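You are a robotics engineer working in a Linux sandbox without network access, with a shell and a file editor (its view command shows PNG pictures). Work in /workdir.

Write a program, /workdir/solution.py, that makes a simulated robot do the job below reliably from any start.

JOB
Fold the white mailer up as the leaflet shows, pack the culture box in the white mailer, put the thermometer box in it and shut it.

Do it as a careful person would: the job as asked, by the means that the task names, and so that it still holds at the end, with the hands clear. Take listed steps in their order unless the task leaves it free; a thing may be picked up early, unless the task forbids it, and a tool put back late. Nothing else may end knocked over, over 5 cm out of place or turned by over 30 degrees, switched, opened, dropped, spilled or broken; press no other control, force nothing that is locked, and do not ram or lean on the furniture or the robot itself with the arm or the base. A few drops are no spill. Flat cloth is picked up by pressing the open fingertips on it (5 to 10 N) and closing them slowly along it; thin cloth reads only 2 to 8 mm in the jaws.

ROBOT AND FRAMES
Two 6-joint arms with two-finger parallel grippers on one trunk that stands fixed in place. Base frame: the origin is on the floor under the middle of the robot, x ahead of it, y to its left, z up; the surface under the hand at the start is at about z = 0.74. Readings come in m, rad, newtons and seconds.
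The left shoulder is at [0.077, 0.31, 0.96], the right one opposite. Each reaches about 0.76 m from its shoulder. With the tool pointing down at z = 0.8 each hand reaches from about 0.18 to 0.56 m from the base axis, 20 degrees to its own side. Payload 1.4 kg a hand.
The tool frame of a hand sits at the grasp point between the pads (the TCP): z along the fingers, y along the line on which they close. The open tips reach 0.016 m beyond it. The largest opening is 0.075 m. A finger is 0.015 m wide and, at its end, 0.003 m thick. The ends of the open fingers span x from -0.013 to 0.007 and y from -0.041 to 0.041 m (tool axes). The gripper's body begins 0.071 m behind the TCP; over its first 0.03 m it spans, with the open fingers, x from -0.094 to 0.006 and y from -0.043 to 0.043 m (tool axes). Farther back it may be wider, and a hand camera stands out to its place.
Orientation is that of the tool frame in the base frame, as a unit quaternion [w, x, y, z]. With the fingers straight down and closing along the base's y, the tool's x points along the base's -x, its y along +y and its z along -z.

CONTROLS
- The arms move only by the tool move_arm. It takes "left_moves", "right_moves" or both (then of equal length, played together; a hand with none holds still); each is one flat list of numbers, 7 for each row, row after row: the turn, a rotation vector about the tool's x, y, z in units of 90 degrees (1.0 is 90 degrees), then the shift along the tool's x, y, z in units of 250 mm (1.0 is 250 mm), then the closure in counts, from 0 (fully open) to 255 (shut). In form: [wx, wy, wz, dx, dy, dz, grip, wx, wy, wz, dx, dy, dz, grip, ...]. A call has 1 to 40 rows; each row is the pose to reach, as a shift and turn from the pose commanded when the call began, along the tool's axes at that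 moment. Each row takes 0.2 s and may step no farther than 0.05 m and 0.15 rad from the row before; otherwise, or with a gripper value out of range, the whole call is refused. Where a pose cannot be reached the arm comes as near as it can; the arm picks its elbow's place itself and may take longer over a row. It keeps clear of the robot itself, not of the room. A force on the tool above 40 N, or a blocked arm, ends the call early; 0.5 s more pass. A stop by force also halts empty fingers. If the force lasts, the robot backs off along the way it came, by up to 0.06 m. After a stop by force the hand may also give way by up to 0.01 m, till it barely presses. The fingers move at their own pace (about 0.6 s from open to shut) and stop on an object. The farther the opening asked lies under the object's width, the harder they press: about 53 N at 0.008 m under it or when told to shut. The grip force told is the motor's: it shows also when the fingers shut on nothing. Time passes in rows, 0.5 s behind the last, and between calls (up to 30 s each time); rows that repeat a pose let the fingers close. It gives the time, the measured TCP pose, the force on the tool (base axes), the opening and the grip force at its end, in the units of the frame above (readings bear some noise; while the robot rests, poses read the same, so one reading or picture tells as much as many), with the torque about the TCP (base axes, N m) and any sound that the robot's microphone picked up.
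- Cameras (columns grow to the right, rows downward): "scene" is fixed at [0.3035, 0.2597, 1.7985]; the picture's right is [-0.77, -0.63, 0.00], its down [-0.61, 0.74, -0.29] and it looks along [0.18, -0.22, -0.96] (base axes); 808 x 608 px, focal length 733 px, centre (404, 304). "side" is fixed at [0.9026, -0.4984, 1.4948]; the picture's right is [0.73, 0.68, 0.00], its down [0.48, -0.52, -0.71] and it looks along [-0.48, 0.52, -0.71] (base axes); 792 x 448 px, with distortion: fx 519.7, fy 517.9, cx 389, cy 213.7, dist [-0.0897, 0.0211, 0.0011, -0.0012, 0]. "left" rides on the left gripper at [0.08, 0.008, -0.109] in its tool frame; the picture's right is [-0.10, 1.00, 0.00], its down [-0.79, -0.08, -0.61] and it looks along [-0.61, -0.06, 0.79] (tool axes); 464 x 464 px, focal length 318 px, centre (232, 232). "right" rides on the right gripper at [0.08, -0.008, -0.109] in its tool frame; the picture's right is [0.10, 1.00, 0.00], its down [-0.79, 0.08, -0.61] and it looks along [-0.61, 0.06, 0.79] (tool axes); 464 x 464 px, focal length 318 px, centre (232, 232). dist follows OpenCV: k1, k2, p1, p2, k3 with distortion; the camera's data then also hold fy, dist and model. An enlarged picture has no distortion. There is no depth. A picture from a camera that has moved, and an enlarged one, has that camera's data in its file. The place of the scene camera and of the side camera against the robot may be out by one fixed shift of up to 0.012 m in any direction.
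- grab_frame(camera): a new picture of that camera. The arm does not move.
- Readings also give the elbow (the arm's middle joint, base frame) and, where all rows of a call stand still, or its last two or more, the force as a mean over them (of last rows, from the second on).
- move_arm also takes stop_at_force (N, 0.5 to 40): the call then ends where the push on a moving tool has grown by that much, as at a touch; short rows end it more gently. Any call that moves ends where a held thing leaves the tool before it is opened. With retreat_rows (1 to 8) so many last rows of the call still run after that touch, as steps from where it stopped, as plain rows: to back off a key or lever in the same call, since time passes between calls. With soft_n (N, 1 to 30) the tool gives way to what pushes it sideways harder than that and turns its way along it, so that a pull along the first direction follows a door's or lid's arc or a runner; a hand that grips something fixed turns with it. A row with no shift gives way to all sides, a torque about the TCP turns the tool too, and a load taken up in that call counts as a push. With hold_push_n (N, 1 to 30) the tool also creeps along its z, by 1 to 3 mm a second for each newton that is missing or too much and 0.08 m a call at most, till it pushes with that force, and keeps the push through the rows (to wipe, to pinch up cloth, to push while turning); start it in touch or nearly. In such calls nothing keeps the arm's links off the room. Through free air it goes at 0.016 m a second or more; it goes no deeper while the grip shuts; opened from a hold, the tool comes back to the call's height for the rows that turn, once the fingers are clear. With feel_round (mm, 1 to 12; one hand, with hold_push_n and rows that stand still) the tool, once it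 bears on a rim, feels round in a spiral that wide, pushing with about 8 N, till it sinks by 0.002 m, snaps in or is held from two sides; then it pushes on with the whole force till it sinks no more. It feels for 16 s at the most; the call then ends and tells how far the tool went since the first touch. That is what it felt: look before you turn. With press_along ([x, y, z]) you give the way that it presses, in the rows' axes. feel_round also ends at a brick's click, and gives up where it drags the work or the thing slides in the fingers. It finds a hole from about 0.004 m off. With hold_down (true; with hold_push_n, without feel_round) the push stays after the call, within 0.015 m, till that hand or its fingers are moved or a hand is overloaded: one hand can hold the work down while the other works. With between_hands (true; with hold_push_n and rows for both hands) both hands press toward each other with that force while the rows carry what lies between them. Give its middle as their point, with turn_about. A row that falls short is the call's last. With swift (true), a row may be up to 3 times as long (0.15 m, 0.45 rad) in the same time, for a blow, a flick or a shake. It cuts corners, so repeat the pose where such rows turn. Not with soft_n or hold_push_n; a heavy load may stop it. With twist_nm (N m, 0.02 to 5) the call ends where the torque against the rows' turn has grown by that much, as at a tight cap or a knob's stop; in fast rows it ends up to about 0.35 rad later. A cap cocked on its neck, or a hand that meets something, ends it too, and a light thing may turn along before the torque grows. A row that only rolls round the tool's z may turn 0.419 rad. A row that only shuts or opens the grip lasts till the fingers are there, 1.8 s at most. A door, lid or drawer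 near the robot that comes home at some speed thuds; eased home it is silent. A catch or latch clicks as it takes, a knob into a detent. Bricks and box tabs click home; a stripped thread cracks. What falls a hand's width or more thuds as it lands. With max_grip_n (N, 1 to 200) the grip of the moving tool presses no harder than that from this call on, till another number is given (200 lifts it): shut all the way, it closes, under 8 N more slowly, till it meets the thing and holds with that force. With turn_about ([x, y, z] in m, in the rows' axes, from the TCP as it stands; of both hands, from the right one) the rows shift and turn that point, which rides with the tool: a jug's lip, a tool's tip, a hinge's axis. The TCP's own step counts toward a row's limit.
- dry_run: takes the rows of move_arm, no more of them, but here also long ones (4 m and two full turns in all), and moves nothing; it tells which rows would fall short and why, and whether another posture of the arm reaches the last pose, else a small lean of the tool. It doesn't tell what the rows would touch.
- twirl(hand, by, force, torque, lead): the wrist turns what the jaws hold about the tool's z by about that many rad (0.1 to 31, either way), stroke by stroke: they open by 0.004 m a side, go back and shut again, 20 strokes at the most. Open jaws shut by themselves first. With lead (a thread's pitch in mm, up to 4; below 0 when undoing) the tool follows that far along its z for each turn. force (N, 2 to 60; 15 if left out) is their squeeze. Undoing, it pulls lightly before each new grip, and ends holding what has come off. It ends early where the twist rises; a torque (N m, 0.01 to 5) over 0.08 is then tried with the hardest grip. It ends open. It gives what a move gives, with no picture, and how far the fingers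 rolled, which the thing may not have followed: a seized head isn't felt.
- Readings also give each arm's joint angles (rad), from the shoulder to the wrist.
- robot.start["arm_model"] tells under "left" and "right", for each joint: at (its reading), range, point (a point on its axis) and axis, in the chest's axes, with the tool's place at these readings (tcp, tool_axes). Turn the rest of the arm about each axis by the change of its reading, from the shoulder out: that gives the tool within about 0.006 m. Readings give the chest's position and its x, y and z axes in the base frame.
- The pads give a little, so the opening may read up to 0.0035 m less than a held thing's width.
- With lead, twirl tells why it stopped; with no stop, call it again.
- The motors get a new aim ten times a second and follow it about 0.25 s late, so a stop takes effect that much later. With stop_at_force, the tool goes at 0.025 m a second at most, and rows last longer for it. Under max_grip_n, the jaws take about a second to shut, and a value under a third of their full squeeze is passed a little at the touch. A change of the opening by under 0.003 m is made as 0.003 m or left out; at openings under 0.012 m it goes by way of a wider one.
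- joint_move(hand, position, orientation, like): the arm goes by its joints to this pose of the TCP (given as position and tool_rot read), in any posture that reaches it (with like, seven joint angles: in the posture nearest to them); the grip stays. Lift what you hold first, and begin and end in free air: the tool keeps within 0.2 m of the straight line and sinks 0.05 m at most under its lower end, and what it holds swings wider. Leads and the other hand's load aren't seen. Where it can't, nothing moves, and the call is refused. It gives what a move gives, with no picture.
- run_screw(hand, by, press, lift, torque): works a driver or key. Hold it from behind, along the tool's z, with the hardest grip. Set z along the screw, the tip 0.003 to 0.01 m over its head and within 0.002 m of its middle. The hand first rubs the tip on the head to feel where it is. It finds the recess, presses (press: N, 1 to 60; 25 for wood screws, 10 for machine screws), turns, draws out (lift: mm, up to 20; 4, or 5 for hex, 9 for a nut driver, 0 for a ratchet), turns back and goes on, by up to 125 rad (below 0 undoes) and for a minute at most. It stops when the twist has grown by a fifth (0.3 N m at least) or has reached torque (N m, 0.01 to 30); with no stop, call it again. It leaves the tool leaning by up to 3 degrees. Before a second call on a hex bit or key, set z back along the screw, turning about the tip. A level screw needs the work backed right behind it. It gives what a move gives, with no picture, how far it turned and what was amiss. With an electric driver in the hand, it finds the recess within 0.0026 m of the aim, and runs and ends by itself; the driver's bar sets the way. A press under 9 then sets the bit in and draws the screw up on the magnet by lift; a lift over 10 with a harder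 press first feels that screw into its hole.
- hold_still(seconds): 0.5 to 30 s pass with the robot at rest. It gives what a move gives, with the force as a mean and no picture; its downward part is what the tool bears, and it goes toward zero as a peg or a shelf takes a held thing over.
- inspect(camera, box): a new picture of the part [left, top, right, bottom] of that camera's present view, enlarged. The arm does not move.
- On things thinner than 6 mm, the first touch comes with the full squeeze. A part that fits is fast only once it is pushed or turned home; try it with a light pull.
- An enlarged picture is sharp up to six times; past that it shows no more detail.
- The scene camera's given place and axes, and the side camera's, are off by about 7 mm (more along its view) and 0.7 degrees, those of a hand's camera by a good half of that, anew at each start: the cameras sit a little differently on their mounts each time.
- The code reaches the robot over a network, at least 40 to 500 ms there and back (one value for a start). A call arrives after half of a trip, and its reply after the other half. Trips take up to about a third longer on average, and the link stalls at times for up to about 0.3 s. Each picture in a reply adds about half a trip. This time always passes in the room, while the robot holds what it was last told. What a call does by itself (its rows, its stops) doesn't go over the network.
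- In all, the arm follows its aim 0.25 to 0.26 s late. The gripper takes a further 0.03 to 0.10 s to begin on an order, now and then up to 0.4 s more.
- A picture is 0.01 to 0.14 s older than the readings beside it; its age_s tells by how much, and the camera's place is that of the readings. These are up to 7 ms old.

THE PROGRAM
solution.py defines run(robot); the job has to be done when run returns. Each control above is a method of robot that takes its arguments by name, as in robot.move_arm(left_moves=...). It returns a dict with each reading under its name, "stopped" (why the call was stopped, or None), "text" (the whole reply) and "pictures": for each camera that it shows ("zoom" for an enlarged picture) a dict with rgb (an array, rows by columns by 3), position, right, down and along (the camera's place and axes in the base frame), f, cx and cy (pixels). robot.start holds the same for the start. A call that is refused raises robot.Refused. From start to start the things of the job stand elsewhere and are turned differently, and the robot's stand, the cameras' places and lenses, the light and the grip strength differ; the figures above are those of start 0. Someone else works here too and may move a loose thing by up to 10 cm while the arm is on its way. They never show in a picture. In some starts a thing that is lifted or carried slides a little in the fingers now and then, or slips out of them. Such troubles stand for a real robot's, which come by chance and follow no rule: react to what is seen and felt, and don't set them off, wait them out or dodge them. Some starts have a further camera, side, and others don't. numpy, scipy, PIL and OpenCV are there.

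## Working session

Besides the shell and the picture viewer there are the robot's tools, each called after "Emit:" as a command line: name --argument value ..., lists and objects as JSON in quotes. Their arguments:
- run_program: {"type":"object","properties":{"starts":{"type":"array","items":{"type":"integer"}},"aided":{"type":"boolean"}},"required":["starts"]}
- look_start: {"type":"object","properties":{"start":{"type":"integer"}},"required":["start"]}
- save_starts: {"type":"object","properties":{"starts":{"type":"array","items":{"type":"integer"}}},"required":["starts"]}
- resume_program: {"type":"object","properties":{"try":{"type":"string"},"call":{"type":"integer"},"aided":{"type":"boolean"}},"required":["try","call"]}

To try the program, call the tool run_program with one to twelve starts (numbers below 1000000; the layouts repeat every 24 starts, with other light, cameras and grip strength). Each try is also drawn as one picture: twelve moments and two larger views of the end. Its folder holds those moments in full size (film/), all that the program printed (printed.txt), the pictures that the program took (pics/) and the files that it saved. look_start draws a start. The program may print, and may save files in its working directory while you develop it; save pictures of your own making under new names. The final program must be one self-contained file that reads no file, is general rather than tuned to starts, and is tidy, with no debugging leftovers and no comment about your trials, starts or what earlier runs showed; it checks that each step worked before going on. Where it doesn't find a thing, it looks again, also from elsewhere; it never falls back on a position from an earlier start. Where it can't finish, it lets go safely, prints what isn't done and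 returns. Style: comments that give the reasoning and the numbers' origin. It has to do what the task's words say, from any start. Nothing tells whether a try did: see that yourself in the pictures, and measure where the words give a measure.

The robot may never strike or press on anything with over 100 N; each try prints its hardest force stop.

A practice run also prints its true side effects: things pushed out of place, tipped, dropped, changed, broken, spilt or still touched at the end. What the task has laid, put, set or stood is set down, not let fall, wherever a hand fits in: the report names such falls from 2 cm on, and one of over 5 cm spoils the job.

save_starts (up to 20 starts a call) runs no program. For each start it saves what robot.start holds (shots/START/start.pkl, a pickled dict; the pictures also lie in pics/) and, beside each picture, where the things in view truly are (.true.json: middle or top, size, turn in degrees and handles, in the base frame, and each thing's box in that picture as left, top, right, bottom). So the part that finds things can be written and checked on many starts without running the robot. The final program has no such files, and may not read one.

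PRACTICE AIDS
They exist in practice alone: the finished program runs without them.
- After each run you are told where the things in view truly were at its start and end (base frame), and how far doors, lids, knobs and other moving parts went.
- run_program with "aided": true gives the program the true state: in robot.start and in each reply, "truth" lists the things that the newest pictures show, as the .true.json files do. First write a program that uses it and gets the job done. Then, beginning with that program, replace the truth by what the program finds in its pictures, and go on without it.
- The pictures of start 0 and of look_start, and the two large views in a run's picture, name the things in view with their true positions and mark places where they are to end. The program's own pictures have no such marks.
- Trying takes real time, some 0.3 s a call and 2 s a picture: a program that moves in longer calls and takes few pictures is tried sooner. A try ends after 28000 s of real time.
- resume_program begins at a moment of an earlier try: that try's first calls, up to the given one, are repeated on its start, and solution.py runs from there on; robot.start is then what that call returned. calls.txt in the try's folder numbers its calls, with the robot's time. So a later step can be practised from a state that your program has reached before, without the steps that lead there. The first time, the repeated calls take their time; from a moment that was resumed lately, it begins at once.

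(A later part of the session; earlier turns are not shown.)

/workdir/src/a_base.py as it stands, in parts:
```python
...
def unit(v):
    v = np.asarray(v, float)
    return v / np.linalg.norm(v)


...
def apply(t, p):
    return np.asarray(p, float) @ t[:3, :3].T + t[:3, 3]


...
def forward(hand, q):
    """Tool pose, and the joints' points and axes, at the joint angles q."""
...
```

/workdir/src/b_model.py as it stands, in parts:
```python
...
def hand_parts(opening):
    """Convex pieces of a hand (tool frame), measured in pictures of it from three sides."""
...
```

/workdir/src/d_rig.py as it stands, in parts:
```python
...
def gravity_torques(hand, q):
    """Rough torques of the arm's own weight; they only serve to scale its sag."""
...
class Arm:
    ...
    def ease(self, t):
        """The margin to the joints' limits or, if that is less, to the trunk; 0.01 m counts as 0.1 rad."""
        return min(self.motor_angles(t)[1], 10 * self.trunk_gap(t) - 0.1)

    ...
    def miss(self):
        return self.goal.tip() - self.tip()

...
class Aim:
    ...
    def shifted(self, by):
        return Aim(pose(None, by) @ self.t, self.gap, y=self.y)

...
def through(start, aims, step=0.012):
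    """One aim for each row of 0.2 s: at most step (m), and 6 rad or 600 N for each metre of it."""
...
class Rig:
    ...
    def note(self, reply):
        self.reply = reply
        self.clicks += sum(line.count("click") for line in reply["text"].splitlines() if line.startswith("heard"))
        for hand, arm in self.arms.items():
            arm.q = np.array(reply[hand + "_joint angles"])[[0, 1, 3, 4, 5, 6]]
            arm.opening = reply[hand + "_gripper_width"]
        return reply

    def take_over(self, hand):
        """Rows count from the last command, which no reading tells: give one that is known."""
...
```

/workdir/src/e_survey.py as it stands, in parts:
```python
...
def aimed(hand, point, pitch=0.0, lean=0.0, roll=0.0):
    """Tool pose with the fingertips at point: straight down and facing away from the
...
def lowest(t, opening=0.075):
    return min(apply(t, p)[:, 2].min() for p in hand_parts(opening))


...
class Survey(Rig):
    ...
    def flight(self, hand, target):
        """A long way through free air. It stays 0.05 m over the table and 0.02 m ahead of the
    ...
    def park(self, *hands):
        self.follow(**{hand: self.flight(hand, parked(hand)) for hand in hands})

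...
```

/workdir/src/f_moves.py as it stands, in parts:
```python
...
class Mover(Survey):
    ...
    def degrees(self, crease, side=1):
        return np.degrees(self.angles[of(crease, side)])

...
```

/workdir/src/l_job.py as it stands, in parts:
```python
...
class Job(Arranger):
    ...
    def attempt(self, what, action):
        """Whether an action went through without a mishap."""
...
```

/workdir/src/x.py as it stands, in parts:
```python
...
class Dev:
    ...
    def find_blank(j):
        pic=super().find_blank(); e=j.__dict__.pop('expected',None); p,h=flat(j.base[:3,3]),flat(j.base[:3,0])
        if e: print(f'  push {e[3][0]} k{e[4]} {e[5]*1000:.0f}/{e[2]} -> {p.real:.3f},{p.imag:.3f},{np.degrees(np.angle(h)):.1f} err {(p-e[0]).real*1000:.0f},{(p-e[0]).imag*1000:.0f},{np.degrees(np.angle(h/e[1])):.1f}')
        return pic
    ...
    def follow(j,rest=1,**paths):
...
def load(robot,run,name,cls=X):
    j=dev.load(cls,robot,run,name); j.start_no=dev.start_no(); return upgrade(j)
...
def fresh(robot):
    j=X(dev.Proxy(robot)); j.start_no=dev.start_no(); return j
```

```bash
cd /workdir; cat src/c_things.py src/clear.py; cat /tmp/sub.py /tmp/k1.py /tmp/k5.py; cat solution.py; cat runs/065_start22/printed.txt | head -120
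```

```text
from c_shape import *

# --------------------------------------------------------------- the boxes
# A box's frame lies in its middle, x along its length. Sizes (m) were measured in pictures.
CULTURE, THERMOMETER = "culture box", "thermometer box"
SIZES = {CULTURE: np.array([0.085, 0.052, 0.018]), THERMOMETER: np.array([0.14, 0.032, 0.018])}
# Which of a twist's six numbers are free: for a box that lies flat, and for one between the pads.
LYING, HELD = [2, 3, 4], [1, 3, 4, 5]


def corners_of(name, t):
    return apply(t, box_corners(*[(-s / 2, s / 2) for s in SIZES[name]]))


def hues(pic, white):
    """Logarithms of red, green and blue against the board's white; the offset quiets the grain in the dark."""
    return np.moveaxis(np.log(cv2.GaussianBlur(pic.rgb.astype(np.float32), (0, 0), 0.8) / white + 0.1), -1, 0)


def tinted(pic, name, white):
    """A copy of a picture that is bright where it shows a box's colour. Pink is the only colour here
    with much red and more blue than green, and the box's green the only one with little of both."""
    r, g, b = hues(pic, white)
    strength = np.minimum(r - g - 0.15, 2.5 * (b - g + 0.08)) if name == CULTURE else np.minimum(g - r, 2.5 * (g - b - 0.05))
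    view = copy.copy(pic)
    view.blue = (200 * np.clip(strength / 0.4, 0, 1)).astype(np.float32)
    return view


def box_outline(pic, name, t, mailer):
    """Points on a box's outline that the mailer does not hide, their pixels, and the outward normals there."""
    corners = corners_of(name, t)
    ring = corners[cv2.convexHull(pic.project(corners).astype(np.float32), returnPoints=False).ravel()]
    pts, tangents = [], []
    for a, b in zip(ring, np.roll(ring, -1, 0)):
        n = int(np.linalg.norm(b - a) / 0.004)
        pts += [a + (b - a) * (i + 0.5) / n for i in range(n)]
        tangents += [unit(b - a)] * n
    pts = np.array(pts)
    uv, n = picture_normals(pic, pts, pts - t[:3, 3], np.array(tangents))
    shown = pic.usable(uv) & (board_depth(pic, mailer, uv) > apply(inv(pic.pose), pts)[:, 2] - 0.006)
    return pts[shown], uv[shown], n[shown]


def fit_box(views, name, t, mailer, free=LYING, reaches=(0.02, 0.012, 0.006, 0.003, 0.003)):
    """Move a box till its outline fits the tinted views; each reach is in m. Returns its pose,
    the length of outline (m) that was found, and the share which that is of the part in view."""
    def moved(v):
        full = np.zeros(6)
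        full[free] = v
        return t @ twist(full)

    sigma = np.array([0.3] * 3 + [0.02] * 3)[free]
    for reach in reaches:
        found = []
        for view in views:
            pts, uv, n = box_outline(view, name, t, mailer)
            if len(pts) > 5:
                pixel = np.linalg.norm(t[:3, 3] - view.pose[:3, 3]) / view.f
                seen, ok = seek_rim(view, uv, n, int(np.clip(reach / pixel, 2, 40)))
                found.append((view, pts[ok], seen[ok], n[ok], pixel))
        if sum(len(f[1]) for f in found) < 8:
            return t, 0.0, 0.0
        x, _ = solve(lambda v: np.concatenate([pixel * np.sum((view.project(apply(moved(v) @ inv(t), pts)) - seen) * n, 1)
                                               for view, pts, seen, n, pixel in found]),
                     np.zeros(len(free)), lambda v: v / sigma, reach / 3, 3)
        t = moved(x)
    strength = np.concatenate([step_strength(view, *box_outline(view, name, t, mailer)[1:], max(1.5, 0.0015 / pixel))
                               for view, *_, pixel in found])
    return t, 0.004 * strength.sum(), strength.sum() / max(1, len(strength))


def seek_box(view, name, mailer):
    """The best fit of a box, lying at the table's height, to any patch of its colour in a tinted view."""
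    size = SIZES[name]
    mask = ((view.blue > 70) & (view.hidden == 0)).astype(np.uint8)
    count, labels = cv2.connectedComponents(cv2.dilate(mask, np.ones((9, 9), np.uint8)))
    best = (None, 0.0, 0.0)
    for label in np.argsort(-np.bincount(labels[mask > 0], minlength=count))[:4]:
        uv = np.argwhere((labels == label) & (mask > 0))[:, ::-1]
        if len(uv) < 25:
            continue
        middle, sides, angle = cv2.minAreaRect(view.on_plane(uv, TABLE + 0.7 * size[2])[:, :2].astype(np.float32))
        if not 0.02 < max(sides) < size[0] + 0.06:
            continue
        for k in (0, 1):
            # Part of the box may be hidden, at either end.
            t, short = pose(turn(EZ, np.radians(angle + 90 * k)), [*middle, TABLE + size[2] / 2]), size[0] - sides[k]
            for shift in (0,) if short < 0.015 else (-short / 2, short / 2):
                if sides[1 - k] < size[1] + 0.035:
                    fit = fit_box([view], name, slid(t, [0, shift, 0]), mailer)
                    best = max(best, fit, key=lambda f: f[1] * f[2] ** 2)
    return best


# --------------------------------------------------------------- the table
class Table:
    """A map of the table: where its wood reaches, and what stands on it beyond the job's things."""

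    CELL = 0.005

    def __init__(self, views, covered):
        """views are (picture, white) pairs; covered are the outlines of things that lie on the table."""
        self.grid = top_view(self.CELL)
        wood, seen = np.zeros((2, *self.grid.shape[:2]), bool)
        for pic, white in views:
            uv = pic.project(self.grid)
            r, g, b = (sample(channel.astype(np.float32), uv) for channel in hues(pic, white))
            known = pic.usable(uv) & (apply(inv(pic.pose), self.grid)[..., 2] > 0.1)
            wood |= known & (r - b > 0.25) & (g - b > 0.07) & (r - g > 0.08)
            seen |= known
        things = self.drawn(covered)
        wood = cv2.morphologyEx(wood.astype(np.uint8), cv2.MORPH_OPEN, np.ones((5, 5), np.uint8))
        # The table is the wood that lies round the things, and it has no bays.
        labels = cv2.connectedComponents(wood | cv2.dilate(things, np.ones((7, 7), np.uint8)))[1]
        mine = np.isin(labels, labels[things > 0]) & (wood > 0)
        top = self.drawn([self.grid[mine]])
        other = seen & (wood == 0) & (cv2.dilate(things, np.ones((7, 7), np.uint8)) == 0) & (self.grid[..., 0] > 0.55)
        other = cv2.morphologyEx(other.astype(np.uint8), cv2.MORPH_OPEN, np.ones((5, 5), np.uint8))
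        self.inset, self.room = self.distances(top), self.distances(1 - other)
        ahead = np.abs(self.grid[..., 1]) < 0.25
        self.near = self.grid[..., 0][ahead & (top > 0)].min()
        self.far = self.grid[..., 0][(np.abs(self.grid[..., 1]) < 0.35) & (other > 0)].min(initial=1.0)

    def cells(self, pts):
        return np.clip(np.round((pts[..., :2] - self.grid[0, 0, :2]) / self.CELL), 0,
                       np.array(self.grid.shape[1::-1]) - 1).astype(np.int32)

    def drawn(self, outlines):
        mask = np.zeros(self.grid.shape[:2], np.uint8)
        for outline in outlines:
            cv2.fillConvexPoly(mask, cv2.convexHull(self.cells(outline)), 1)
        return mask

    def distances(self, mask):
        return self.CELL * cv2.distanceTransform(mask, cv2.DIST_L2, 5)

    def read(self, field, pts):
        cells = self.cells(pts)
        return field[cells[..., 1], cells[..., 0]]
"""dev: clearances between hands, arms, mailer panels, table (metres)"""
from d_rig import *
from scipy.spatial import ConvexHull
import functools
def _edges(p,step):
    h=ConvexHull(p); pts=[p]
    es={tuple(sorted((a,b))) for s in h.simplices for a,b in ((s[0],s[1]),(s[1],s[2]),(s[0],s[2]))}
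    for a,b in es:
        n=int(np.linalg.norm(p[a]-p[b])/step)
        if n: pts.append(p[a]+(p[b]-p[a])*(np.arange(1,n+1)/(n+1))[:,None])
    return np.concatenate(pts),np.unique(h.equations.round(6),axis=0)
@functools.lru_cache(None)
def shape(mm):
    parts=hand_parts(mm/1000*1.044); out=[_edges(p,0.003 if i in(0,4) else 0.006 if i<8 else 0.012) for i,p in enumerate(parts)]
    pts=np.concatenate([o[0] for o in out]); idx=np.concatenate([[i]*len(o[0]) for i,o in enumerate(out)])
    n=max(len(o[1]) for o in out); pl=np.array([np.concatenate([o[1]]+[o[1][:1]]*(n-len(o[1]))) for o in out])
    return pts,idx,pl
PN=['f+tip','f+1','f+2','f+3','f-tip','f-1','f-2','f-3','rail','cyl','j5','stalk','cam']
def to_hand(pts,t,opening):
    pl=shape(round(opening*1000))[2]; q=apply(inv(t),pts)
    d=(q@pl.reshape(-1,4)[:,:3].T+pl.reshape(-1,4)[:,3]).reshape(len(q),*pl.shape[:2]).max(2)
    return d  # points x parts
from scipy.optimize import nnls
LB={'fore':(2,(.10,.325),(-.04,.04),(1.25,1.318)),'j4':(3,(.29,.365),(-.04,.04),(1.245,1.318)),'j5':(3,(.35,.413),(-.035,.035),(1.175,1.252)),'grip':(4,(.295,.355),(-.03,.03),(1.13,1.245))}
def pieces(arm,t,opening):
    h=arm.hand; q=arm.motor_angles(t)[0]+arm.errors[:6]; points,axes=LINES[h]; T=arm.foot(arm.errors); F=[]
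    for i in range(5): T=T@about(points[i],axes[i],q[i]-Q_REF[i]); F.append(T@pose(None,[0,.3*SIDE[h],0]))
    d={n:apply(F[v[0]],box_corners(*v[1:])) for n,v in LB.items()}
    d.update({n:apply(t,p) for n,p in zip(PN,hand_parts(opening*1.044)) if n!='j5'}); return d
def cdist(P,Q):
    M=(P[:,None]-Q[None]).reshape(-1,3); w,_=nnls(np.vstack([M.T,np.full(len(M),10.)]),[0,0,0,10.]); return np.linalg.norm(M.T@w)
def between(pa,pb,cap=0.06):
    na,nb=list(pa),list(pb); A,B=np.array([pa[n] for n in na]),np.array([pb[n] for n in nb])
    ca,cb=A.mean(1),B.mean(1); u=cb[None]-ca[:,None]; u/=np.linalg.norm(u,axis=2,keepdims=True)
    low=np.einsum('jpk,ijk->ijp',B,u).min(2)-np.einsum('ipk,ijk->ijp',A,u).max(2)
    best=(cap,'','')
    for k in np.argsort(low,None):
        i,j=divmod(k,len(nb))
        if low[i,j]-0.008>=best[0] or best[0]<=1e-5: break
        d=cdist(A[i],B[j])-(0.008 if na[i] in LB or nb[j] in LB else 0)
        best=min(best,(d,na[i],nb[j]))
    return best
def hands(a,ta,oa,b,tb,ob): return between(pieces(a,ta,oa),pieces(b,tb,ob))
def trunk(arm,t,opening):
    """clearance to the shoulder plate (x<0.135, z .82...90) and to the own upper arm"""
    P=pieces(arm,t,opening); P.pop('fore'); h=arm.hand
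    q=arm.motor_angles(t)[0]; points,axes=LINES[h]; T=about(points[0],axes[0],q[0])@about(points[1],axes[1],q[1])@pose(None,[0,.3*SIDE[h],0])
    return between(P,{'plate':box_corners((-.2,.135),(-.45,.45),(.81,.905)),'upper':apply(T,box_corners((.045,.115),(-.04,.04),(.92,1.2)))})
def _hull(o):
    return ConvexHull(o).equations
HULL={n:_hull(p[3]) for n,p in PANELS.items()}
RIMS={n:np.c_[along_outline(p[3],0.003)[0],np.full(len(along_outline(p[3],0.003)[0]),0.0015)] if n[0]!='top' else np.array([[np.sign(n[1])*.1696,y,.0015] for y in np.linspace(-.058,.058,30)]) for n,p in PANELS.items()}
def mailer(t,opening,base,angles,notips=False):
    """{panel:(distance,part)}"""
    pts,idx,_=shape(round(opening*1000)); w=apply(t,pts); out={}
    for n,P in panel_poses(base,angles).items():
        q=apply(inv(P),w); d2=(q[:,:2]@HULL[n][:,:2].T+HULL[n][:,2]).max(1); dz=np.abs(q[:,2]-0.0015)-0.0015
        d=np.where((d2>0)&(dz>0),np.hypot(d2,dz),np.maximum(d2,dz))
        flat=P[2,2]>.999 and P[2,3]<TABLE+.001
        if notips and flat: continue
        i=d.argmin(); out[n]=(d[i],PN[idx[i]])
        if notips and d[i]<.01:
            d=to_hand(apply(P,RIMS[n]),t,opening); i,k=np.unravel_index(d.argmin(),d.shape); out[n]=min(out[n],(d[i,k],PN[k]))
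    if notips:
        d=w[:,2]-TABLE+np.where(pts[:,2]>-.005,.01,0); i=d.argmin(); out['table']=(d[i],PN[idx[i]])
    return out
def nm(n): return n if isinstance(n,str) else n[0]+'+-'[n[1]<0]
def near(t,opening,base,angles,lim=0.006):
    return ' '.join(f"{nm(n)}:{d*1000:.0f}({p})" for n,(d,p) in mailer(t,opening,base,angles).items() if d<lim)

def _faces(n):
    o=PANELS[n][3]; g=np.stack(np.meshgrid(np.arange(o[:,0].min(),o[:,0].max(),.012),np.arange(o[:,1].min(),o[:,1].max(),.012)),-1).reshape(-1,2); g=g[inside(o,g)]
    return np.concatenate([RIMS[n][::2],np.c_[g,np.full(len(g),.0015)]])
FACES={n:_faces(n) for n in PANELS}
def links(arm,t,base,angles):
    """{panel:(distance,link)} for the arm's links"""
    h=arm.hand; q=arm.motor_angles(t)[0]+arm.errors[:6]; points,axes=LINES[h]; T=arm.foot(arm.errors); F=[]
    for i in range(5): T=T@about(points[i],axes[i],q[i]-Q_REF[i]); F.append(inv(T@pose(None,[0,.3*SIDE[h],0])))
    out={}
    for n,P in panel_poses(base,angles).items():
        if n not in('lid','tuck') and n[0] not in('wing','inner'): continue
        for l,v in LB.items():
            p=apply(F[v[0]]@P,FACES[n]); B=np.array(v[1:]); e=np.maximum(B[:,0]-p,p-B[:,1])
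            d=(np.linalg.norm(np.maximum(e,0),axis=1)+np.minimum(e.max(1),0)).min(); out[n]=min(out.get(n,(9,)),(d,l))
    return out
def sub(path,old,new):
    path='/workdir/src/'+path+'.py'; s=open(path).read(); assert s.count(old)==1,(path,old,s.count(old)); open(path,'w').write(s.replace(old,new))
import sys; sys.path.insert(0,'/workdir/src'); sys.path.insert(0,'/workdir')
from plan import *
j=fake(.385); j.raise_front(); j.flush('front'); j.raise_back(); j.flush('back'); j.angles.update(ang(fe=-40,be=-15)); j.fold_ears(1); j.fold_ears(-1); j.flush('ears'); j.right_back(); j.flush('wall')
for s in (1,-1): j.fold_side(s); j.expect_side(s,LATCHED,FIRM); j.flush('side')
j.fold_tuck(); j.flush('tuck'); j.fold_wing(1); j.fold_wing(-1); j.flush('wings'); j.shut_lid(); j.flush('lid')
L=np.concatenate(j.low)*1000
for y in range(-160,320,40):
    m=(L[:,1]>=y)&(L[:,1]<y+40)
    if m.any(): print(y,L[m,0].min().round(),L[m,0].max().round(),end=' | ')
print(j.rows)
import sys; sys.path.insert(0,'/workdir/src'); sys.path.insert(0,'/workdir')
from plan import *
import collections
class F(X):
    def follow(j,rest=1,**paths):
        f=sys._getframe(1); names=[]
        while f and f.f_code.co_name!='<module>':
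            if f.f_code.co_name not in('follow','go','arrive','travel','sweep','<lambda>'): names.append(f.f_code.co_name)
            f=f.f_back
        for h,p in paths.items():
            a=j.arms[h]; key='.'.join(names[::-1][1:3])+' '+h[0]
            for aim in p[::2]+p[-1:]:
                q,m=a.motor_angles(aim.t); lim=np.minimum(q-Q_MIN,Q_MAX-q); who=str(lim.argmin()+1) if lim.min()<m+.03 else 'e'
                T[key][col]=min(T[key].get(col,(9,'')),(m,who))
            a.goal=p[-1].towards(p[-1],0); a.q=a.motor_angles(a.goal.t)[0]; a.opening=max(a.goal.gap,abs(a.goal.y)/.522)
    def flush(j,l=''): pass
T=collections.defaultdict(dict)
cols=[(.33,0,0),(.345,0,0),(.36,0,0),(.375,0,0),(.39,0,0),(.405,0,0),(.42,0,0),(.375,.03,0),(.375,-.03,0),(.375,0,6),(.375,0,-6)]
def chain(j):
    j.raise_front(); j.raise_back(); j.angles.update(ang(fe=-40,be=-15)); j.fold_ears(1); j.fold_ears(-1); j.right_back()
    for s in (1,-1): j.fold_side(s); j.expect_side(s,LATCHED,FIRM)
    j.boxes={CULTURE:pose(turn(EZ,D(151)),[.42,.42,.749]),THERMOMETER:pose(turn(EZ,D(180)),[.4,-.4,.749])}
    try:
        j.pack(CULTURE); j.boxes[CULTURE]=j.berth(CULTURE,-1,30,29,3); j.pack(THERMOMETER)
    except Trouble as t: print(col,t)
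    j.fold_tuck(); j.fold_wing(1); j.fold_wing(-1); j.shut_lid()
for col in cols:
    j=fake(col[0],col[1],-90+col[2]); j.__class__=F; chain(j)
print(' '*28,*[f'{c[0]*1000:.0f},{c[1]*1000:.0f},{c[2]}'.rjust(8) for c in cols])
for k,v in T.items():
    if min(m for m,_ in v.values())<.12: print(k.ljust(28),*[(f'{v[c][0]:.2f}{v[c][1]}' if c in v and v[c][0]<.2 else '').rjust(8) for c in cols])
import sys; sys.path.insert(0,'/workdir/src')
from x import *
def run(robot):
    j=load(robot,'065','laid'); j.park(*HANDS)
    for h,p in (('right',(.267,-.197)),('right',(.5,-.2)),('left',(.267,.197))):
        a=j.arms[h]; aim=j.poking(h,np.array([[*p,TABLE]]))[0]
        j.follow(2,**{h:j.flight(h,aim.shifted(.05*EZ))})
        print(h,p,'miss',a.miss()*1000,'F',j.reply[h+'_force'],a.friction*1000,a.droop*1000)
        for z in (20,14,10,8,6,4,2,0,-2,-4):
            j.go(h,aim.shifted(z/1000*EZ),rest=2); print('  ',z,'miss',a.miss()*1000,'F',j.reply[h+'_force'],a.heading)
            if j.reply[h+'_force'][2]>22: break
        j.go(h,aim.shifted(.05*EZ)); j.park(h)
left 10 views 1.1
right 10 views 0.6
checkpoint survey call 51 t 102.7
  box 1 cultu left 304 1.00 at 0.401,0.354,160 M[-317.8 -152.9]
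  box 2 therm right 368 1.00 at 0.459,-0.368,151 M[307.6 212. ]
  box 3 cultu left 304 1.00 at 0.400,0.354,160 M[-317.  -153.7]
gripped l [-315.6 -155.2    5.6] miss [ 1.4 -1.6 -2.4] F [-0.2 -1.   2. ] w 51.0 12.9
  box 4 cultu held 176 1.00 slid [-2.5 -0.4  1.9] tilt 0
  box 5 cultu held 172 1.00 slid [0.1 0.  0. ] tilt -0
set down l [-365.1 -160.3    5.6] miss [ 2.3 -2.5 -0.5] F [0.8 0.  6.6] w 51.0 13.0
  box 6 cultu left 304 1.00 at 0.418,0.399,151 M[-366.4 -156.6]
  box 7 cultu left 304 1.00 at 0.416,0.399,152 M[-364.9 -158.5]
gripped l [-363.7 -160.5    6.7] miss [ 1.2 -2.  -1.3] F [-0.5  0.1  0.8] w 51.0 12.7
  box 8 cultu held 184 1.00 slid [-2.9 -0.2  0.7] tilt 1
  box 9 cultu held 184 1.00 slid [0. 0. 0.] tilt -0
set down l [-364.1 -160.7    6.5] miss [ 3.5 -2.4 -0.8] F [ 2.1 -0.1  7.2] w 51.0 12.2
  box 10 cultu left 304 1.00 at 0.418,0.400,152 M[-366.5 -157.6]
  box 11 cultu left 296 1.00 at 0.416,0.399,152 M[-365.1 -158.2]
gripped l [-364.8 -158.     7.4] miss [ 0.2  0.2 -0.6] F [0.  0.4 1.2] w 51.0 12.1
  box 12 cultu held 180 1.00 slid [-0.9 -0.3  0.1] tilt 0
  box 13 cultu held 188 1.00 slid [ 0. -0.  0.] tilt -0
set down l [-365.5 -159.3    7.4] miss [ 1.9 -3.  -0.6] F [ 1.4 -0.4  7.2] w 51.0 12.2
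  box 14 cultu left 296 1.00 at 0.418,0.401,152 M[-367.5 -157.5]
  box 15 therm right 280 1.00 at 0.457,-0.370,150 M[309.8 211.5]
gripped r [310.2 209.7   6. ] miss [ 0.4 -1.8 -2. ] F [ 0.3 -1.3  2. ] w 31.2 13.5
  box 16 therm held 204 1.00 slid [-2.7 -0.1  1. ] tilt 1
  box 17 therm held 196 1.00 slid [-0.1  0.  -0.1] tilt 0
set down r [320.6 212.7   5.5] miss [ 0.1 -4.2 -1.6] F [-0.4 -0.5  8.1] w 31.2 13.7
  box 18 therm right 368 1.00 at 0.457,-0.378,29 M[317.2 215.1]
  push l k81 130/2 -> 0.344,-0.007,-90.7 err 3,-8,3.3
call 138 STOPPED stopped in row 3 (right hand): the force on the tool passed its limit at 40 N (the readings are from after the stop); the commanded pose is now the measured one
While laying the blank out: stopped in row 3 (right hand): the force on the tool passed its limit at 40 N (the readings are from after the stop); the commanded pose is now the measured one
call 151 STOPPED stopped in row 3 (right hand): the force on the tool passed its limit at 40 N (the readings are from after the stop); the commanded pose is now the measured one
While laying the blank out: stopped in row 3 (right hand): the force on the tool passed its limit at 40 N (the readings are from after the stop); the commanded pose is now the measured one
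  push r k14 15/1 -> 0.358,-0.004,-85.9 err 6,4,2.6
call 173 STOPPED stopped in row 3 (right hand): the force on the tool passed its limit at 40 N (the readings are from after the stop); the commanded pose is now the measured one
While laying the blank out: stopped in row 3 (right hand): the force on the tool passed its limit at 40 N (the readings are from after the stop); the commanded pose is now the measured one
  push r k29 15/1 -> 0.346,0.001,-91.8 err -6,3,-3.5
  push r k14 15/1 -> 0.359,0.003,-87.2 err 6,3,2.4
look 19 | 0.99 moved 0,-0,0.0 
checkpoint laid call 209 t 375.5
call 215 TEXT ["right hand out of reach, approached as far as the arm can: row 1 (row 1: the arm would meet the robot's body; short by 0.006 m and 0.017 rad)"]
While raising the front wall: right hand out of reach, approached as far as the arm can
look 20 | 1.00 moved -0,0,-0.0 feR=-15
call 231 TEXT ["right hand out of reach, approached as far as the arm can: row 1 (row 1: the arm would meet the robot's body; short by 0.005 m and 0.017 rad)"]
While raising the front wall: right hand out of reach, approached as far as the arm can
look 21 | 1.00 moved -0,1,0.2 feR=-9
call 245 TEXT ["right hand out of reach, approached as far as the arm can: row 6 (row 6: the arm would meet the robot's body; short by 0.005 m and 0.017 rad)"]
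While raising the front wall: right hand out of reach, approached as far as the arm can
look 22 | 1.00 moved 0,0,0.0 feR=-15
STOPPED in raising the front and back walls : raising the front wall did not come right in 3 tries ['fold_walls:76', 'step:55', 'need:124']
```

```bash
cd /workdir; sed -n 128,142p runs/065_start22/calls.txt | cut -c1-900; cat runs/069_start22/printed.txt
```

```text
128 246.0 s move_arm
129 247.0 s move_arm
130 248.4 s move_arm
131 252.1 s move_arm
132 252.2 s grab_frame
133 252.8 s inspect
134 257.2 s move_arm
135 258.8 s move_arm
136 260.0 s move_arm
137 261.2 s move_arm
138 262.4 s move_arm
139 263.4 s move_arm
140 264.3 s move_arm
141 265.3 s move_arm
142 266.3 s move_arm
right (0.267, -0.197) miss [2.5 0.7 2.5] F [-0.4, -0.2, 2.3] [ 5.1 27.5 16.1 21.4 15.6 12.6] [ 0.3  1.3  2.1  1.1 -1.5 -1.3]
   20 miss [2.8 0.6 2.2] F [0.3, 0.5, 1.9] [ 1.  1.  1. -1. -1.  1.]
   14 miss [2.6 0.6 2.3] F [-0.2, 0.0, 2.1] [ 1.  1.  1. -1. -1.  1.]
   10 miss [2.6 0.6 2.2] F [0.6, -0.2, 0.8] [ 1.  1.  1. -1. -1.  1.]
   8 miss [2.3 0.4 2.2] F [-0.1, 0.1, 1.1] [ 1.  1.  1. -1. -1.  1.]
   6 miss [2.4 0.5 1.7] F [1.1, 0.7, 1.3] [ 1.  1.  1. -1. -1.  1.]
   4 miss [2.3 0.5 1.5] F [0.7, -0.1, 1.3] [ 1.  1.  1. -1. -1.  1.]
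   2 miss [3.6 1.4 1.5] F [0.4, -0.7, 3.5] [ 1.  1.  1. -1. -1.  1.]
   0 miss [ 3.2  1.1 -0.4] F [0.5, -1.7, 4.1] [ 1.  1.  1. -1. -1.  1.]
   -2 miss [ 3.7  1.  -2.1] F [-0.3, -1.2, 8.0] [ 1.  1.  1. -1. -1.  1.]
   -4 miss [ 3.7  1.  -4.1] F [0.2, 0.7, 11.8] [ 1.  1.  1. -1. -1.  1.]
right (0.5, -0.2) miss [ 1.8 -3.7  0.1] F [-3.2, -0.2, 0.3] [ 5.1 27.5 16.1 21.4 15.6 12.6] [ 0.3  1.3  2.1  1.1 -1.5 -1.3]
   20 miss [ 2.3 -3.8  0.3] F [0.0, 0.1, 1.1] [ 1.  1.  1. -1. -1.  1.]
   14 miss [ 1.1 -4.  -0.5] F [-0.2, -0.2, 1.2] [ 1.  1.  1. -1. -1.  1.]
   10 miss [ 0.2 -4.1 -1.2] F [0.1, 0.4, 1.8] [ 1.  1.  1. -1. -1.  1.]
   8 miss [ 1.  -3.9 -1. ] F [0.4, 0.0, 1.9] [ 1.  1.  1. -1. -1.  1.]
   6 miss [ 0.7 -4.  -1.2] F [-0.4, 0.1, 1.5] [ 1.  1.  1. -1. -1.  1.]
   4 miss [ 1.5 -3.8 -0.2] F [0.3, 0.3, 1.2] [ 1.  1.  1. -1. -1.  1.]
   2 miss [ 1.4 -3.8 -1. ] F [-0.8, -0.5, 1.3] [ 1.  1.  1. -1. -1.  1.]
   0 miss [ 1.4 -3.8 -0.5] F [-0.9, 0.0, 1.2] [ 1.  1.  1. -1. -1.  1.]
   -2 miss [ 1.1 -3.8 -2.1] F [0.2, -0.5, 3.9] [ 1.  1.  1. -1. -1.  1.]
   -4 miss [ 1.1 -3.8 -4.1] F [0.4, -1.7, 3.1] [ 1.  1.  1. -1. -1.  1.]
left (0.267, 0.197) miss [ 1.6 -0.1  1.7] F [0.1, -0.1, 1.3] [ 7.4 26.  15.  17.8 16.6 11.4] [ 1.1  1.6  4.  -0.2  0.7 -3.1]
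   20 miss [1.2 0.2 1.2] F [-0.3, 0.2, 0.7] [ 1.  1.  1. -1. -1. -1.]
   14 miss [ 1.9 -0.3  2. ] F [0.7, -0.3, 1.8] [ 1.  1.  1. -1. -1. -1.]
   10 miss [ 1.6 -0.   1.7] F [-0.8, -0.1, 1.3] [ 1.  1.  1. -1. -1. -1.]
   8 miss [0.9 0.3 1.4] F [0.7, -0.2, 0.3] [ 1.  1.  1. -1. -1. -1.]
   6 miss [ 1.8 -0.2  1.3] F [1.4, -0.3, 1.1] [ 1.  1.  1. -1. -1. -1.]
   4 miss [ 1.6 -0.1  1.2] F [-0.2, 1.1, 1.8] [ 1.  1.  1. -1. -1. -1.]
   2 miss [ 1.4 -0.1  0.6] F [1.3, 1.2, 5.4] [ 1.  1.  1. -1. -1. -1.]
   0 miss [ 1.4 -0.1 -1.4] F [0.1, 1.6, 5.7] [ 1.  1.  1. -1. -1. -1.]
   -2 miss [ 1.4 -0.1 -3.4] F [0.4, 1.1, 7.8] [ 1.  1.  1. -1. -1. -1.]
   -4 miss [ 1.6 -0.2 -5.4] F [0.4, 0.9, 9.8] [ 1.  1.  1. -1. -1. -1.]
```

```bash
cd /workdir; cat > solution.py <<'E'
import sys; sys.path.insert(0,'/workdir/src')
from x import *
class Y(X):
    def play(j,hands,steps):
        try: return super().play(hands,steps)
        finally:
            for h in hands:
                a=j.arms[h]; print(j.robot.n,h[0],len(steps),'tip',a.tip()*1000,'miss',a.miss()*1000,'F',j.reply[h+'_force'],a.heading,'lag',(a.sent[:6]-a.q)*1000, 'q',np.degrees(a.q))
def run(robot):
    j=load(robot,'065','laid',Y); j.note(robot.start)
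    for h in HANDS: j.take_over(h)
    j.find_blank()
    j.attempt('push',j.push_blank)
E
```

```text
(no output)
```

Emit:
resume_program --try "065_start22" --call 131 --aided true

```text
start 22: the program ran to its end; ended at 276 s after 13 calls; force stops 0; side effects: none; picture: runs/070_start22/film.png
truly, at the start (base frame, m): white mailer middle [0.394, -0.002, 0.741], turned -117.0 degrees; culture box middle [0.4, 0.35, 0.749], turned 159.0 degrees; white mailer inside top [0.398, -0.004, 0.743], turned -117.0 degrees; thermometer box middle [0.444, -0.373, 0.749], turned -31.0 degrees; white mailer right wall top middle [0.318, -0.154, 0.741], turned to 0.0 degrees (shut 90.0, open 0.0); white mailer right inner wall middle [0.303, -0.184, 0.741], turned to 0.0 degrees (shut 90.0, open 0.0); white mailer right outer wall middle [0.334, -0.123, 0.741], turned to 0.0 degrees (shut 90.0, open 0.0); white mailer right back ear middle [0.419, -0.157, 0.741], turned to 0.0 degrees (shut 90.0, open 0.0); white mailer right front ear middle [0.255, -0.075, 0.741], turned to -0.0 degrees (shut 90.0, open 0.0); white mailer right lid wing middle [0.508, -0.188, 0.741], turned to 0.0 degrees (shut 90.0, open 0.0); white mailer left front ear middle [0.369, 0.153, 0.741], turned to -0.0 degrees (shut 90.0, open 0.0); white mailer front wall middle [0.311, 0.04, 0.741], turned to 0.0 degrees (shut 90.0, open 0.0); white mailer back wall middle [0.478, -0.044, 0.741], turned to -0.0 degrees (shut 90.0, open 0.0); white mailer left outer wall middle [0.455, 0.119, 0.741], turned to 0.0 degrees (shut 90.0, open 0.0); white mailer lid middle [0.559, -0.085, 0.741], turned to -0.0 degrees (shut 90.0, open 0.0); white mailer left wall top middle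 [0.471, 0.15, 0.741], turned to 0.0 degrees (shut 90.0, open 0.0)
truly, at the end (base frame, m): white mailer middle [0.346, -0.008, 0.742], turned -89.0 degrees; culture box middle [0.417, 0.396, 0.749], turned 151.0 degrees; white mailer inside top [0.35, -0.008, 0.743], turned -89.0 degrees; thermometer box middle [0.442, -0.382, 0.749], turned 28.0 degrees; white mailer right inner wall middle [0.352, -0.212, 0.742], turned to 0.0 degrees (shut 90.0, open 0.0); white mailer left inner wall middle [0.341, 0.196, 0.742], turned to 0.0 degrees (shut 90.0, open 0.0)
truly, parts that move: white mailer right wall top turns from 90 (shut) to 0 (open) degrees: 0 at the start, 0 to 0 on the way, -0 at the end; white mailer right inner wall turns from 90 (shut) to 0 (open) degrees: 0 at the start, 0 to 0 on the way, 0 at the end; white mailer right outer wall turns from 90 (shut) to 0 (open) degrees: 0 at the start, 0 to 0 on the way, 0 at the end; white mailer right back ear turns from 90 (shut) to 0 (open) degrees: 0 at the start, 0 to 0 on the way, 0 at the end; white mailer right front ear turns from 90 (shut) to 0 (open) degrees: -0 at the start, -0 to -0 on the way, 0 at the end; white mailer right lid wing turns from 90 (shut) to 0 (open) degrees: 0 at the start, 0 to 0 on the way, 0 at the end; white mailer left front ear turns from 90 (shut) to 0 (open) degrees: -0 at the start, -0 to -0 on the way, 0 at the end; white mailer front wall turns from 90 (shut) to 0 (open) degrees: 0 at the start, 0 to 0 on the way, 0 at the end
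214 r 17 tip [ 262.7 -199.   788. ] miss [4.1 1.8 2. ] F [-1.6, 0.3, 1.3] [ 1.  1.  1. -1. -1. -1.] lag [  3.5  15.6  13.  -29.5 -11.5 -19.7] q [ 36.3  11.5 135.9  32.4  89.7 -39.9]
215 r 5 tip [ 263.5 -198.8  745.6] miss [3.4 1.5 2.4] F [0.0, 0.0, 1.0] [ 1.  1.  1. -1. -1.  1.] lag [  3.3  17.3   9.5 -20.5 -11.6  13.4] q [ 36.5  19.7 139.   20.7  89.7 -40. ]
216 r 3 tip [ 269.1 -195.8  748.3] miss [-2.3 -1.5 -0.3] F [0.4, 0.0, -1.6] [ 1. -1. -1. -1.  1.  1.] lag [  5.3 -27.4 -16.3 -15.5  16.8  15.4] q [ 36.4  18.9 138.6  20.4  90.1 -40.1]
217 r 3 tip [ 269.  -196.3  749.3] miss [-2.2 -1.  -1.3] F [0.5, -0.7, -1.9] [ 1. -1. -1.  1.  1.  1.] lag [  5.3 -23.4 -16.3  23.2  13.8   8.4] q [ 36.4  18.7 138.6  20.8  90.3 -39.7]
218 r 3 tip [ 264.6 -198.4  740.1] miss [ 2.2  1.2 -0.1] F [0.6, 0.7, 13.8] [ 1.  1.  1. -1.  1.  1.] lag [ -0.1  33.3  18.4 -36.3   3.3   5.1] q [ 36.7  21.  139.1  19.1  90.4 -39.5]
219 r 6 tip [ 280.2 -204.8  740.6] miss [13.3  5.  -0.6] F [-5.7, 0.4, 4.7] [-1.  1. -1.  1.  1. -1.] lag [-16.5  27.3 -29.4 -71.3  49.1 -20.6] q [ 32.3  24.4 133.8  23.7  89.6 -41.4]
220 r 2 tip [ 300.8 -204.2  740.9] miss [-7.2  4.4 -0.9] F [-2.8, 0.1, 1.9] [-1.  1. -1.  1.  1. -1.] lag [ -5.1  19.6 -16.4 -50.8  26.3 -13.3] q [ 31.5  24.7 132.7  21.4  91.8 -42.2]
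221 r 3 tip [ 297.1 -202.   791.9] miss [-4.1 -0.8 -1. ] F [0.4, -0.6, -1.5] [ 1. -1. -1.  1.  1.  1.] lag [ 11.4 -25.1 -15.2  29.7  16.7  13.9] q [ 32.4  14.1 130.9  32.7  91.8 -41.1]
222 r 17 tip [ 195.4 -552.6  950.3] miss [ 4.6  2.6 -0.3] F [-0.2, -0.1, -2.1] [-1. -1. -1.  1.  1.  1.] lag [ -3.2 -28.3 -17.8  21.3  -7.5  19.5] q [-63.3   9.6  96.3  72.3  93.6  -7.5]
```

```bash
cd /workdir; cat > solution.py <<'E'
import sys; sys.path.insert(0,'/workdir/src')
from x import *
def run(robot):
    j=fresh(robot); rng=np.random.default_rng(1); out=[]
    for h in HANDS: j.take_over(h)
    j.park(*HANDS)
    for k in range(14):
        T={}
        for h in HANDS:
            while True:
                t=aimed(h,[rng.uniform(.27,.6),SIDE[h]*rng.uniform(.22,.45),TABLE+rng.uniform(.13,.2)],rng.uniform(-10,60),rng.uniform(-30,30),rng.uniform(-90,90))
                if j.arms[h].ease(t)>.25 and lowest(t)>TABLE+.12 and min(SIDE[h]*apply(t,p)[:,1].min() if SIDE[h]>0 else SIDE[h]*apply(t,p)[:,1].max() for p in hand_parts(.075))>.1: break
            T[h]=Aim(t,OPEN)
        def log(kind,q0):
            for h,a in j.arms.items(): out.append((h,kind,a.q.copy(),a.heading.copy(),a.sent[:6]-a.q,a.q-q0[h]))
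        q0={h:a.q for h,a in j.arms.items()}
        j.follow(2,**{h:j.flight(h,T[h]) for h in HANDS}); log(0,q0)
        for kind,d in ((1,-.03*EZ),(2,.025*unit(rng.normal(size=3)))):
            q0={h:a.q for h,a in j.arms.items()}
            j.follow(2,**{h:through(a.goal,[a.goal.shifted(d)],.012) for h,a in j.arms.items()}); log(kind,q0)
    pickle.dump(out,open('lags.pkl','wb'))
E
```

```text
(no output)
```

Emit:
run_program --starts '[22,0]'

```text
start 22: the program ran to its end; ended at 111 s after 45 calls; force stops 0; side effects: none; picture: runs/071_start22/film.png
truly, at the start (base frame, m): white mailer middle [0.394, -0.002, 0.741], turned -117.0 degrees; culture box middle [0.4, 0.35, 0.749], turned 159.0 degrees; white mailer inside top [0.398, -0.004, 0.743], turned -117.0 degrees; thermometer box middle [0.444, -0.373, 0.749], turned -31.0 degrees; white mailer right wall top middle [0.318, -0.154, 0.741], turned to 0.0 degrees (shut 90.0, open 0.0); white mailer right inner wall middle [0.303, -0.184, 0.741], turned to 0.0 degrees (shut 90.0, open 0.0); white mailer right outer wall middle [0.334, -0.123, 0.741], turned to 0.0 degrees (shut 90.0, open 0.0); white mailer right back ear middle [0.419, -0.157, 0.741], turned to 0.0 degrees (shut 90.0, open 0.0); white mailer right front ear middle [0.255, -0.075, 0.741], turned to -0.0 degrees (shut 90.0, open 0.0); white mailer right lid wing middle [0.508, -0.188, 0.741], turned to 0.0 degrees (shut 90.0, open 0.0); white mailer left front ear middle [0.369, 0.153, 0.741], turned to -0.0 degrees (shut 90.0, open 0.0); white mailer front wall middle [0.311, 0.04, 0.741], turned to 0.0 degrees (shut 90.0, open 0.0); white mailer back wall middle [0.478, -0.044, 0.741], turned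 to -0.0 degrees (shut 90.0, open 0.0); white mailer left outer wall middle [0.455, 0.119, 0.741], turned to 0.0 degrees (shut 90.0, open 0.0); white mailer lid middle [0.559, -0.085, 0.741], turned to -0.0 degrees (shut 90.0, open 0.0); white mailer left wall top middle [0.471, 0.15, 0.741], turned to 0.0 degrees (shut 90.0, open 0.0)
truly, at the end (base frame, m): white mailer middle [0.394, -0.002, 0.741], turned -117.0 degrees; culture box middle [0.4, 0.35, 0.749], turned 159.0 degrees; white mailer inside top [0.398, -0.004, 0.743], turned -117.0 degrees; thermometer box middle [0.444, -0.373, 0.749], turned -31.0 degrees; white mailer right inner wall middle [0.303, -0.184, 0.741], turned to 0.0 degrees (shut 90.0, open 0.0); white mailer left inner wall middle [0.486, 0.181, 0.741], turned to 0.0 degrees (shut 90.0, open 0.0); white mailer right back ear middle [0.419, -0.157, 0.741], turned to 0.0 degrees (shut 90.0, open 0.0); white mailer left front ear middle [0.369, 0.153, 0.741], turned to -0.0 degrees (shut 90.0, open 0.0); white mailer right lid wing middle [0.508, -0.188, 0.741], turned to 0.0 degrees (shut 90.0, open 0.0); white mailer right wall top middle [0.318, -0.154, 0.741], turned to 0.0 degrees (shut 90.0, open 0.0); white mailer left wall top middle [0.471, 0.15, 0.741], turned to 0.0 degrees (shut 90.0, open 0.0); white mailer left outer wall middle [0.455, 0.119, 0.741], turned to 0.0 degrees (shut 90.0, open 0.0); white mailer right outer wall middle [0.334, -0.123, 0.741], turned to 0.0 degrees (shut 90.0, open 0.0); white mailer left back ear middle [0.533, 0.071, 0.741], turned to 0.0 degrees (shut 90.0, open 0.0); white mailer right front ear middle [0.255, -0.075, 0.741], turned to -0.0 degrees (shut 90.0, open 0.0); white mailer front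 wall middle [0.311, 0.04, 0.741], turned to 0.0 degrees (shut 90.0, open 0.0)
truly, parts that move: white mailer right wall top turns from 90 (shut) to 0 (open) degrees: 0 at the start, 0 to 0 on the way, 0 at the end; white mailer right inner wall turns from 90 (shut) to 0 (open) degrees: 0 at the start, 0 to 0 on the way, 0 at the end; white mailer right outer wall turns from 90 (shut) to 0 (open) degrees: 0 at the start, 0 to 0 on the way, 0 at the end; white mailer right back ear turns from 90 (shut) to 0 (open) degrees: 0 at the start, 0 to 0 on the way, 0 at the end; white mailer right front ear turns from 90 (shut) to 0 (open) degrees: -0 at the start, -0 to -0 on the way, -0 at the end; white mailer right lid wing turns from 90 (shut) to 0 (open) degrees: 0 at the start, 0 to 0 on the way, 0 at the end; white mailer left front ear turns from 90 (shut) to 0 (open) degrees: -0 at the start, -0 to -0 on the way, -0 at the end; white mailer front wall turns from 90 (shut) to 0 (open) degrees: 0 at the start, 0 to 0 on the way, 0 at the end

start 0: the program ran to its end; ended at 111 s after 45 calls; force stops 0; side effects: none; picture: runs/071_start0/film.png
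truly, at the start (base frame, m): white mailer middle [0.52, -0.041, 0.741], turned 46.0 degrees; culture box middle [0.578, 0.298, 0.749], turned -119.0 degrees; white mailer inside top [0.517, -0.038, 0.743], turned 46.0 degrees; thermometer box middle [0.333, -0.321, 0.749], turned -74.0 degrees; white mailer left inner wall middle [0.378, -0.188, 0.741], turned to 0.0 degrees (shut 90.0, open 0.0); white mailer left wall top middle [0.402, -0.163, 0.741], turned to 0.0 degrees (shut 90.0, open 0.0); white mailer left outer wall middle [0.426, -0.138, 0.741], turned to 0.0 degrees (shut 90.0, open 0.0); white mailer left back ear middle [0.365, -0.069, 0.741], turned to 0.0 degrees (shut 90.0, open 0.0); white mailer left front ear middle [0.498, -0.196, 0.741], turned to -0.0 degrees (shut 90.0, open 0.0); white mailer left lid wing middle [0.306, 0.004, 0.741], turned to 0.0 degrees (shut 90.0, open 0.0); white mailer back wall middle [0.453, 0.024, 0.741], turned to -0.0 degrees (shut 90.0, open 0.0); white mailer front wall middle [0.587, -0.105, 0.741], turned to 0.0 degrees (shut 90.0, open 0.0); white mailer lid middle [0.387, 0.087, 0.741], turned to -0.0 degrees (shut 90.0, open 0.0); white mailer tuck flap middle [0.324, 0.148, 0.741], turned to -0.0 degrees (shut 90.0, open 0.0); white mailer right back ear middle [0.542, 0.115, 0.741], turned to 0.0 degrees (shut 90.0, open 0.0); white mailer right outer wall middle [0.613, 0.057, 0.741], turned to 0.0 degrees (shut 90.0, open 0.0)
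truly, at the end (base frame, m): white mailer middle [0.52, -0.041, 0.741], turned 46.0 degrees; culture box middle [0.578, 0.298, 0.749], turned -119.0 degrees; white mailer inside top [0.517, -0.038, 0.743], turned 46.0 degrees; thermometer box middle [0.333, -0.321, 0.749], turned -74.0 degrees; white mailer left inner wall middle [0.378, -0.188, 0.741], turned to 0.0 degrees (shut 90.0, open 0.0); white mailer left wall top middle [0.402, -0.163, 0.741], turned to 0.0 degrees (shut 90.0, open 0.0); white mailer left front ear middle [0.498, -0.196, 0.741], turned to -0.0 degrees (shut 90.0, open 0.0); white mailer right lid wing middle [0.466, 0.171, 0.741], turned to 0.0 degrees (shut 90.0, open 0.0); white mailer left outer wall middle [0.426, -0.138, 0.741], turned to 0.0 degrees (shut 90.0, open 0.0); white mailer tuck flap middle [0.324, 0.148, 0.741], turned to -0.0 degrees (shut 90.0, open 0.0); white mailer lid middle [0.387, 0.087, 0.741], turned to -0.0 degrees (shut 90.0, open 0.0); white mailer right back ear middle [0.542, 0.115, 0.741], turned to 0.0 degrees (shut 90.0, open 0.0); white mailer left back ear middle [0.365, -0.069, 0.741], turned to 0.0 degrees (shut 90.0, open 0.0); white mailer back wall middle [0.453, 0.024, 0.741], turned to -0.0 degrees (shut 90.0, open 0.0); white mailer front wall middle [0.587, -0.105, 0.741], turned to 0.0 degrees (shut 90.0, open 0.0); white mailer left lid wing middle [0.306, 0.004, 0.741], turned to 0.0 degrees (shut 90.0, open 0.0)
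truly, parts that move: white mailer left inner wall turns from 90 (shut) to 0 (open) degrees: 0 at the start, 0 to 0 on the way, 0 at the end; white mailer left wall top turns from 90 (shut) to 0 (open) degrees: 0 at the start, 0 to 0 on the way, 0 at the end; white mailer left outer wall turns from 90 (shut) to 0 (open) degrees: 0 at the start, 0 to 0 on the way, 0 at the end; white mailer left back ear turns from 90 (shut) to 0 (open) degrees: 0 at the start, 0 to 0 on the way, 0 at the end; white mailer left front ear turns from 90 (shut) to 0 (open) degrees: -0 at the start, -0 to -0 on the way, -0 at the end; white mailer left lid wing turns from 90 (shut) to 0 (open) degrees: 0 at the start, 0 to 0 on the way, 0 at the end; white mailer back wall turns from 90 (shut) to 0 (open) degrees: -0 at the start, -0 to -0 on the way, -0 at the end; white mailer front wall turns from 90 (shut) to 0 (open) degrees: 0 at the start, 0 to 0 on the way, 0 at the end
```

```bash
cd /workdir; cat > /tmp/lag.py <<'E'
import sys; sys.path.insert(0,'/workdir/src')
from x import *
import matplotlib; matplotlib.use('Agg'); import matplotlib.pyplot as plt
fig,ax=plt.subplots(4,6,figsize=(20,11))
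for r,(s,h) in enumerate([(22,'left'),(22,'right'),(0,'left'),(0,'right')]):
    L=[l for l in pickle.load(open(f'runs/071_start{s}/lags.pkl','rb')) if l[0]==h]
    kind=np.array([l[1] for l in L]); q,hd,lag,dq=(np.array([l[k] for l in L]) for k in (2,3,4,5)); tau=np.array([gravity_torques(h,x) for x in q])
    for i in range(6):
        m=dq[:,i]*hd[:,i]>.008
        xx=tau[:,i] if i not in(0,5) else np.array([np.hypot(*(forward(h,x)[0][:2,3]-LINES[h][0][0][:2])) for x in q])
        for k,c in enumerate('rgb'):
            for sg,mk in((1,'^'),(-1,'v')):
                mm=m&(kind==k)&(hd[:,i]==sg); ax[r,i].plot(xx[mm],1000*lag[mm,i]*sg,c+mk)
        ax[r,i].set_title(f'{s} {h} J{i+1}'); ax[r,i].set_ylim(0,45)
plt.tight_layout(); plt.savefig('v/a.png',dpi=70)
E
python /tmp/lag.py
```

```text
Traceback (most recent call last):
  File "/tmp/lag.py", line 3, in <module>
    import matplotlib; matplotlib.use('Agg'); import matplotlib.pyplot as plt
    ^^^^^^^^^^^^^^^^^
ModuleNotFoundError: No module named 'matplotlib'
```

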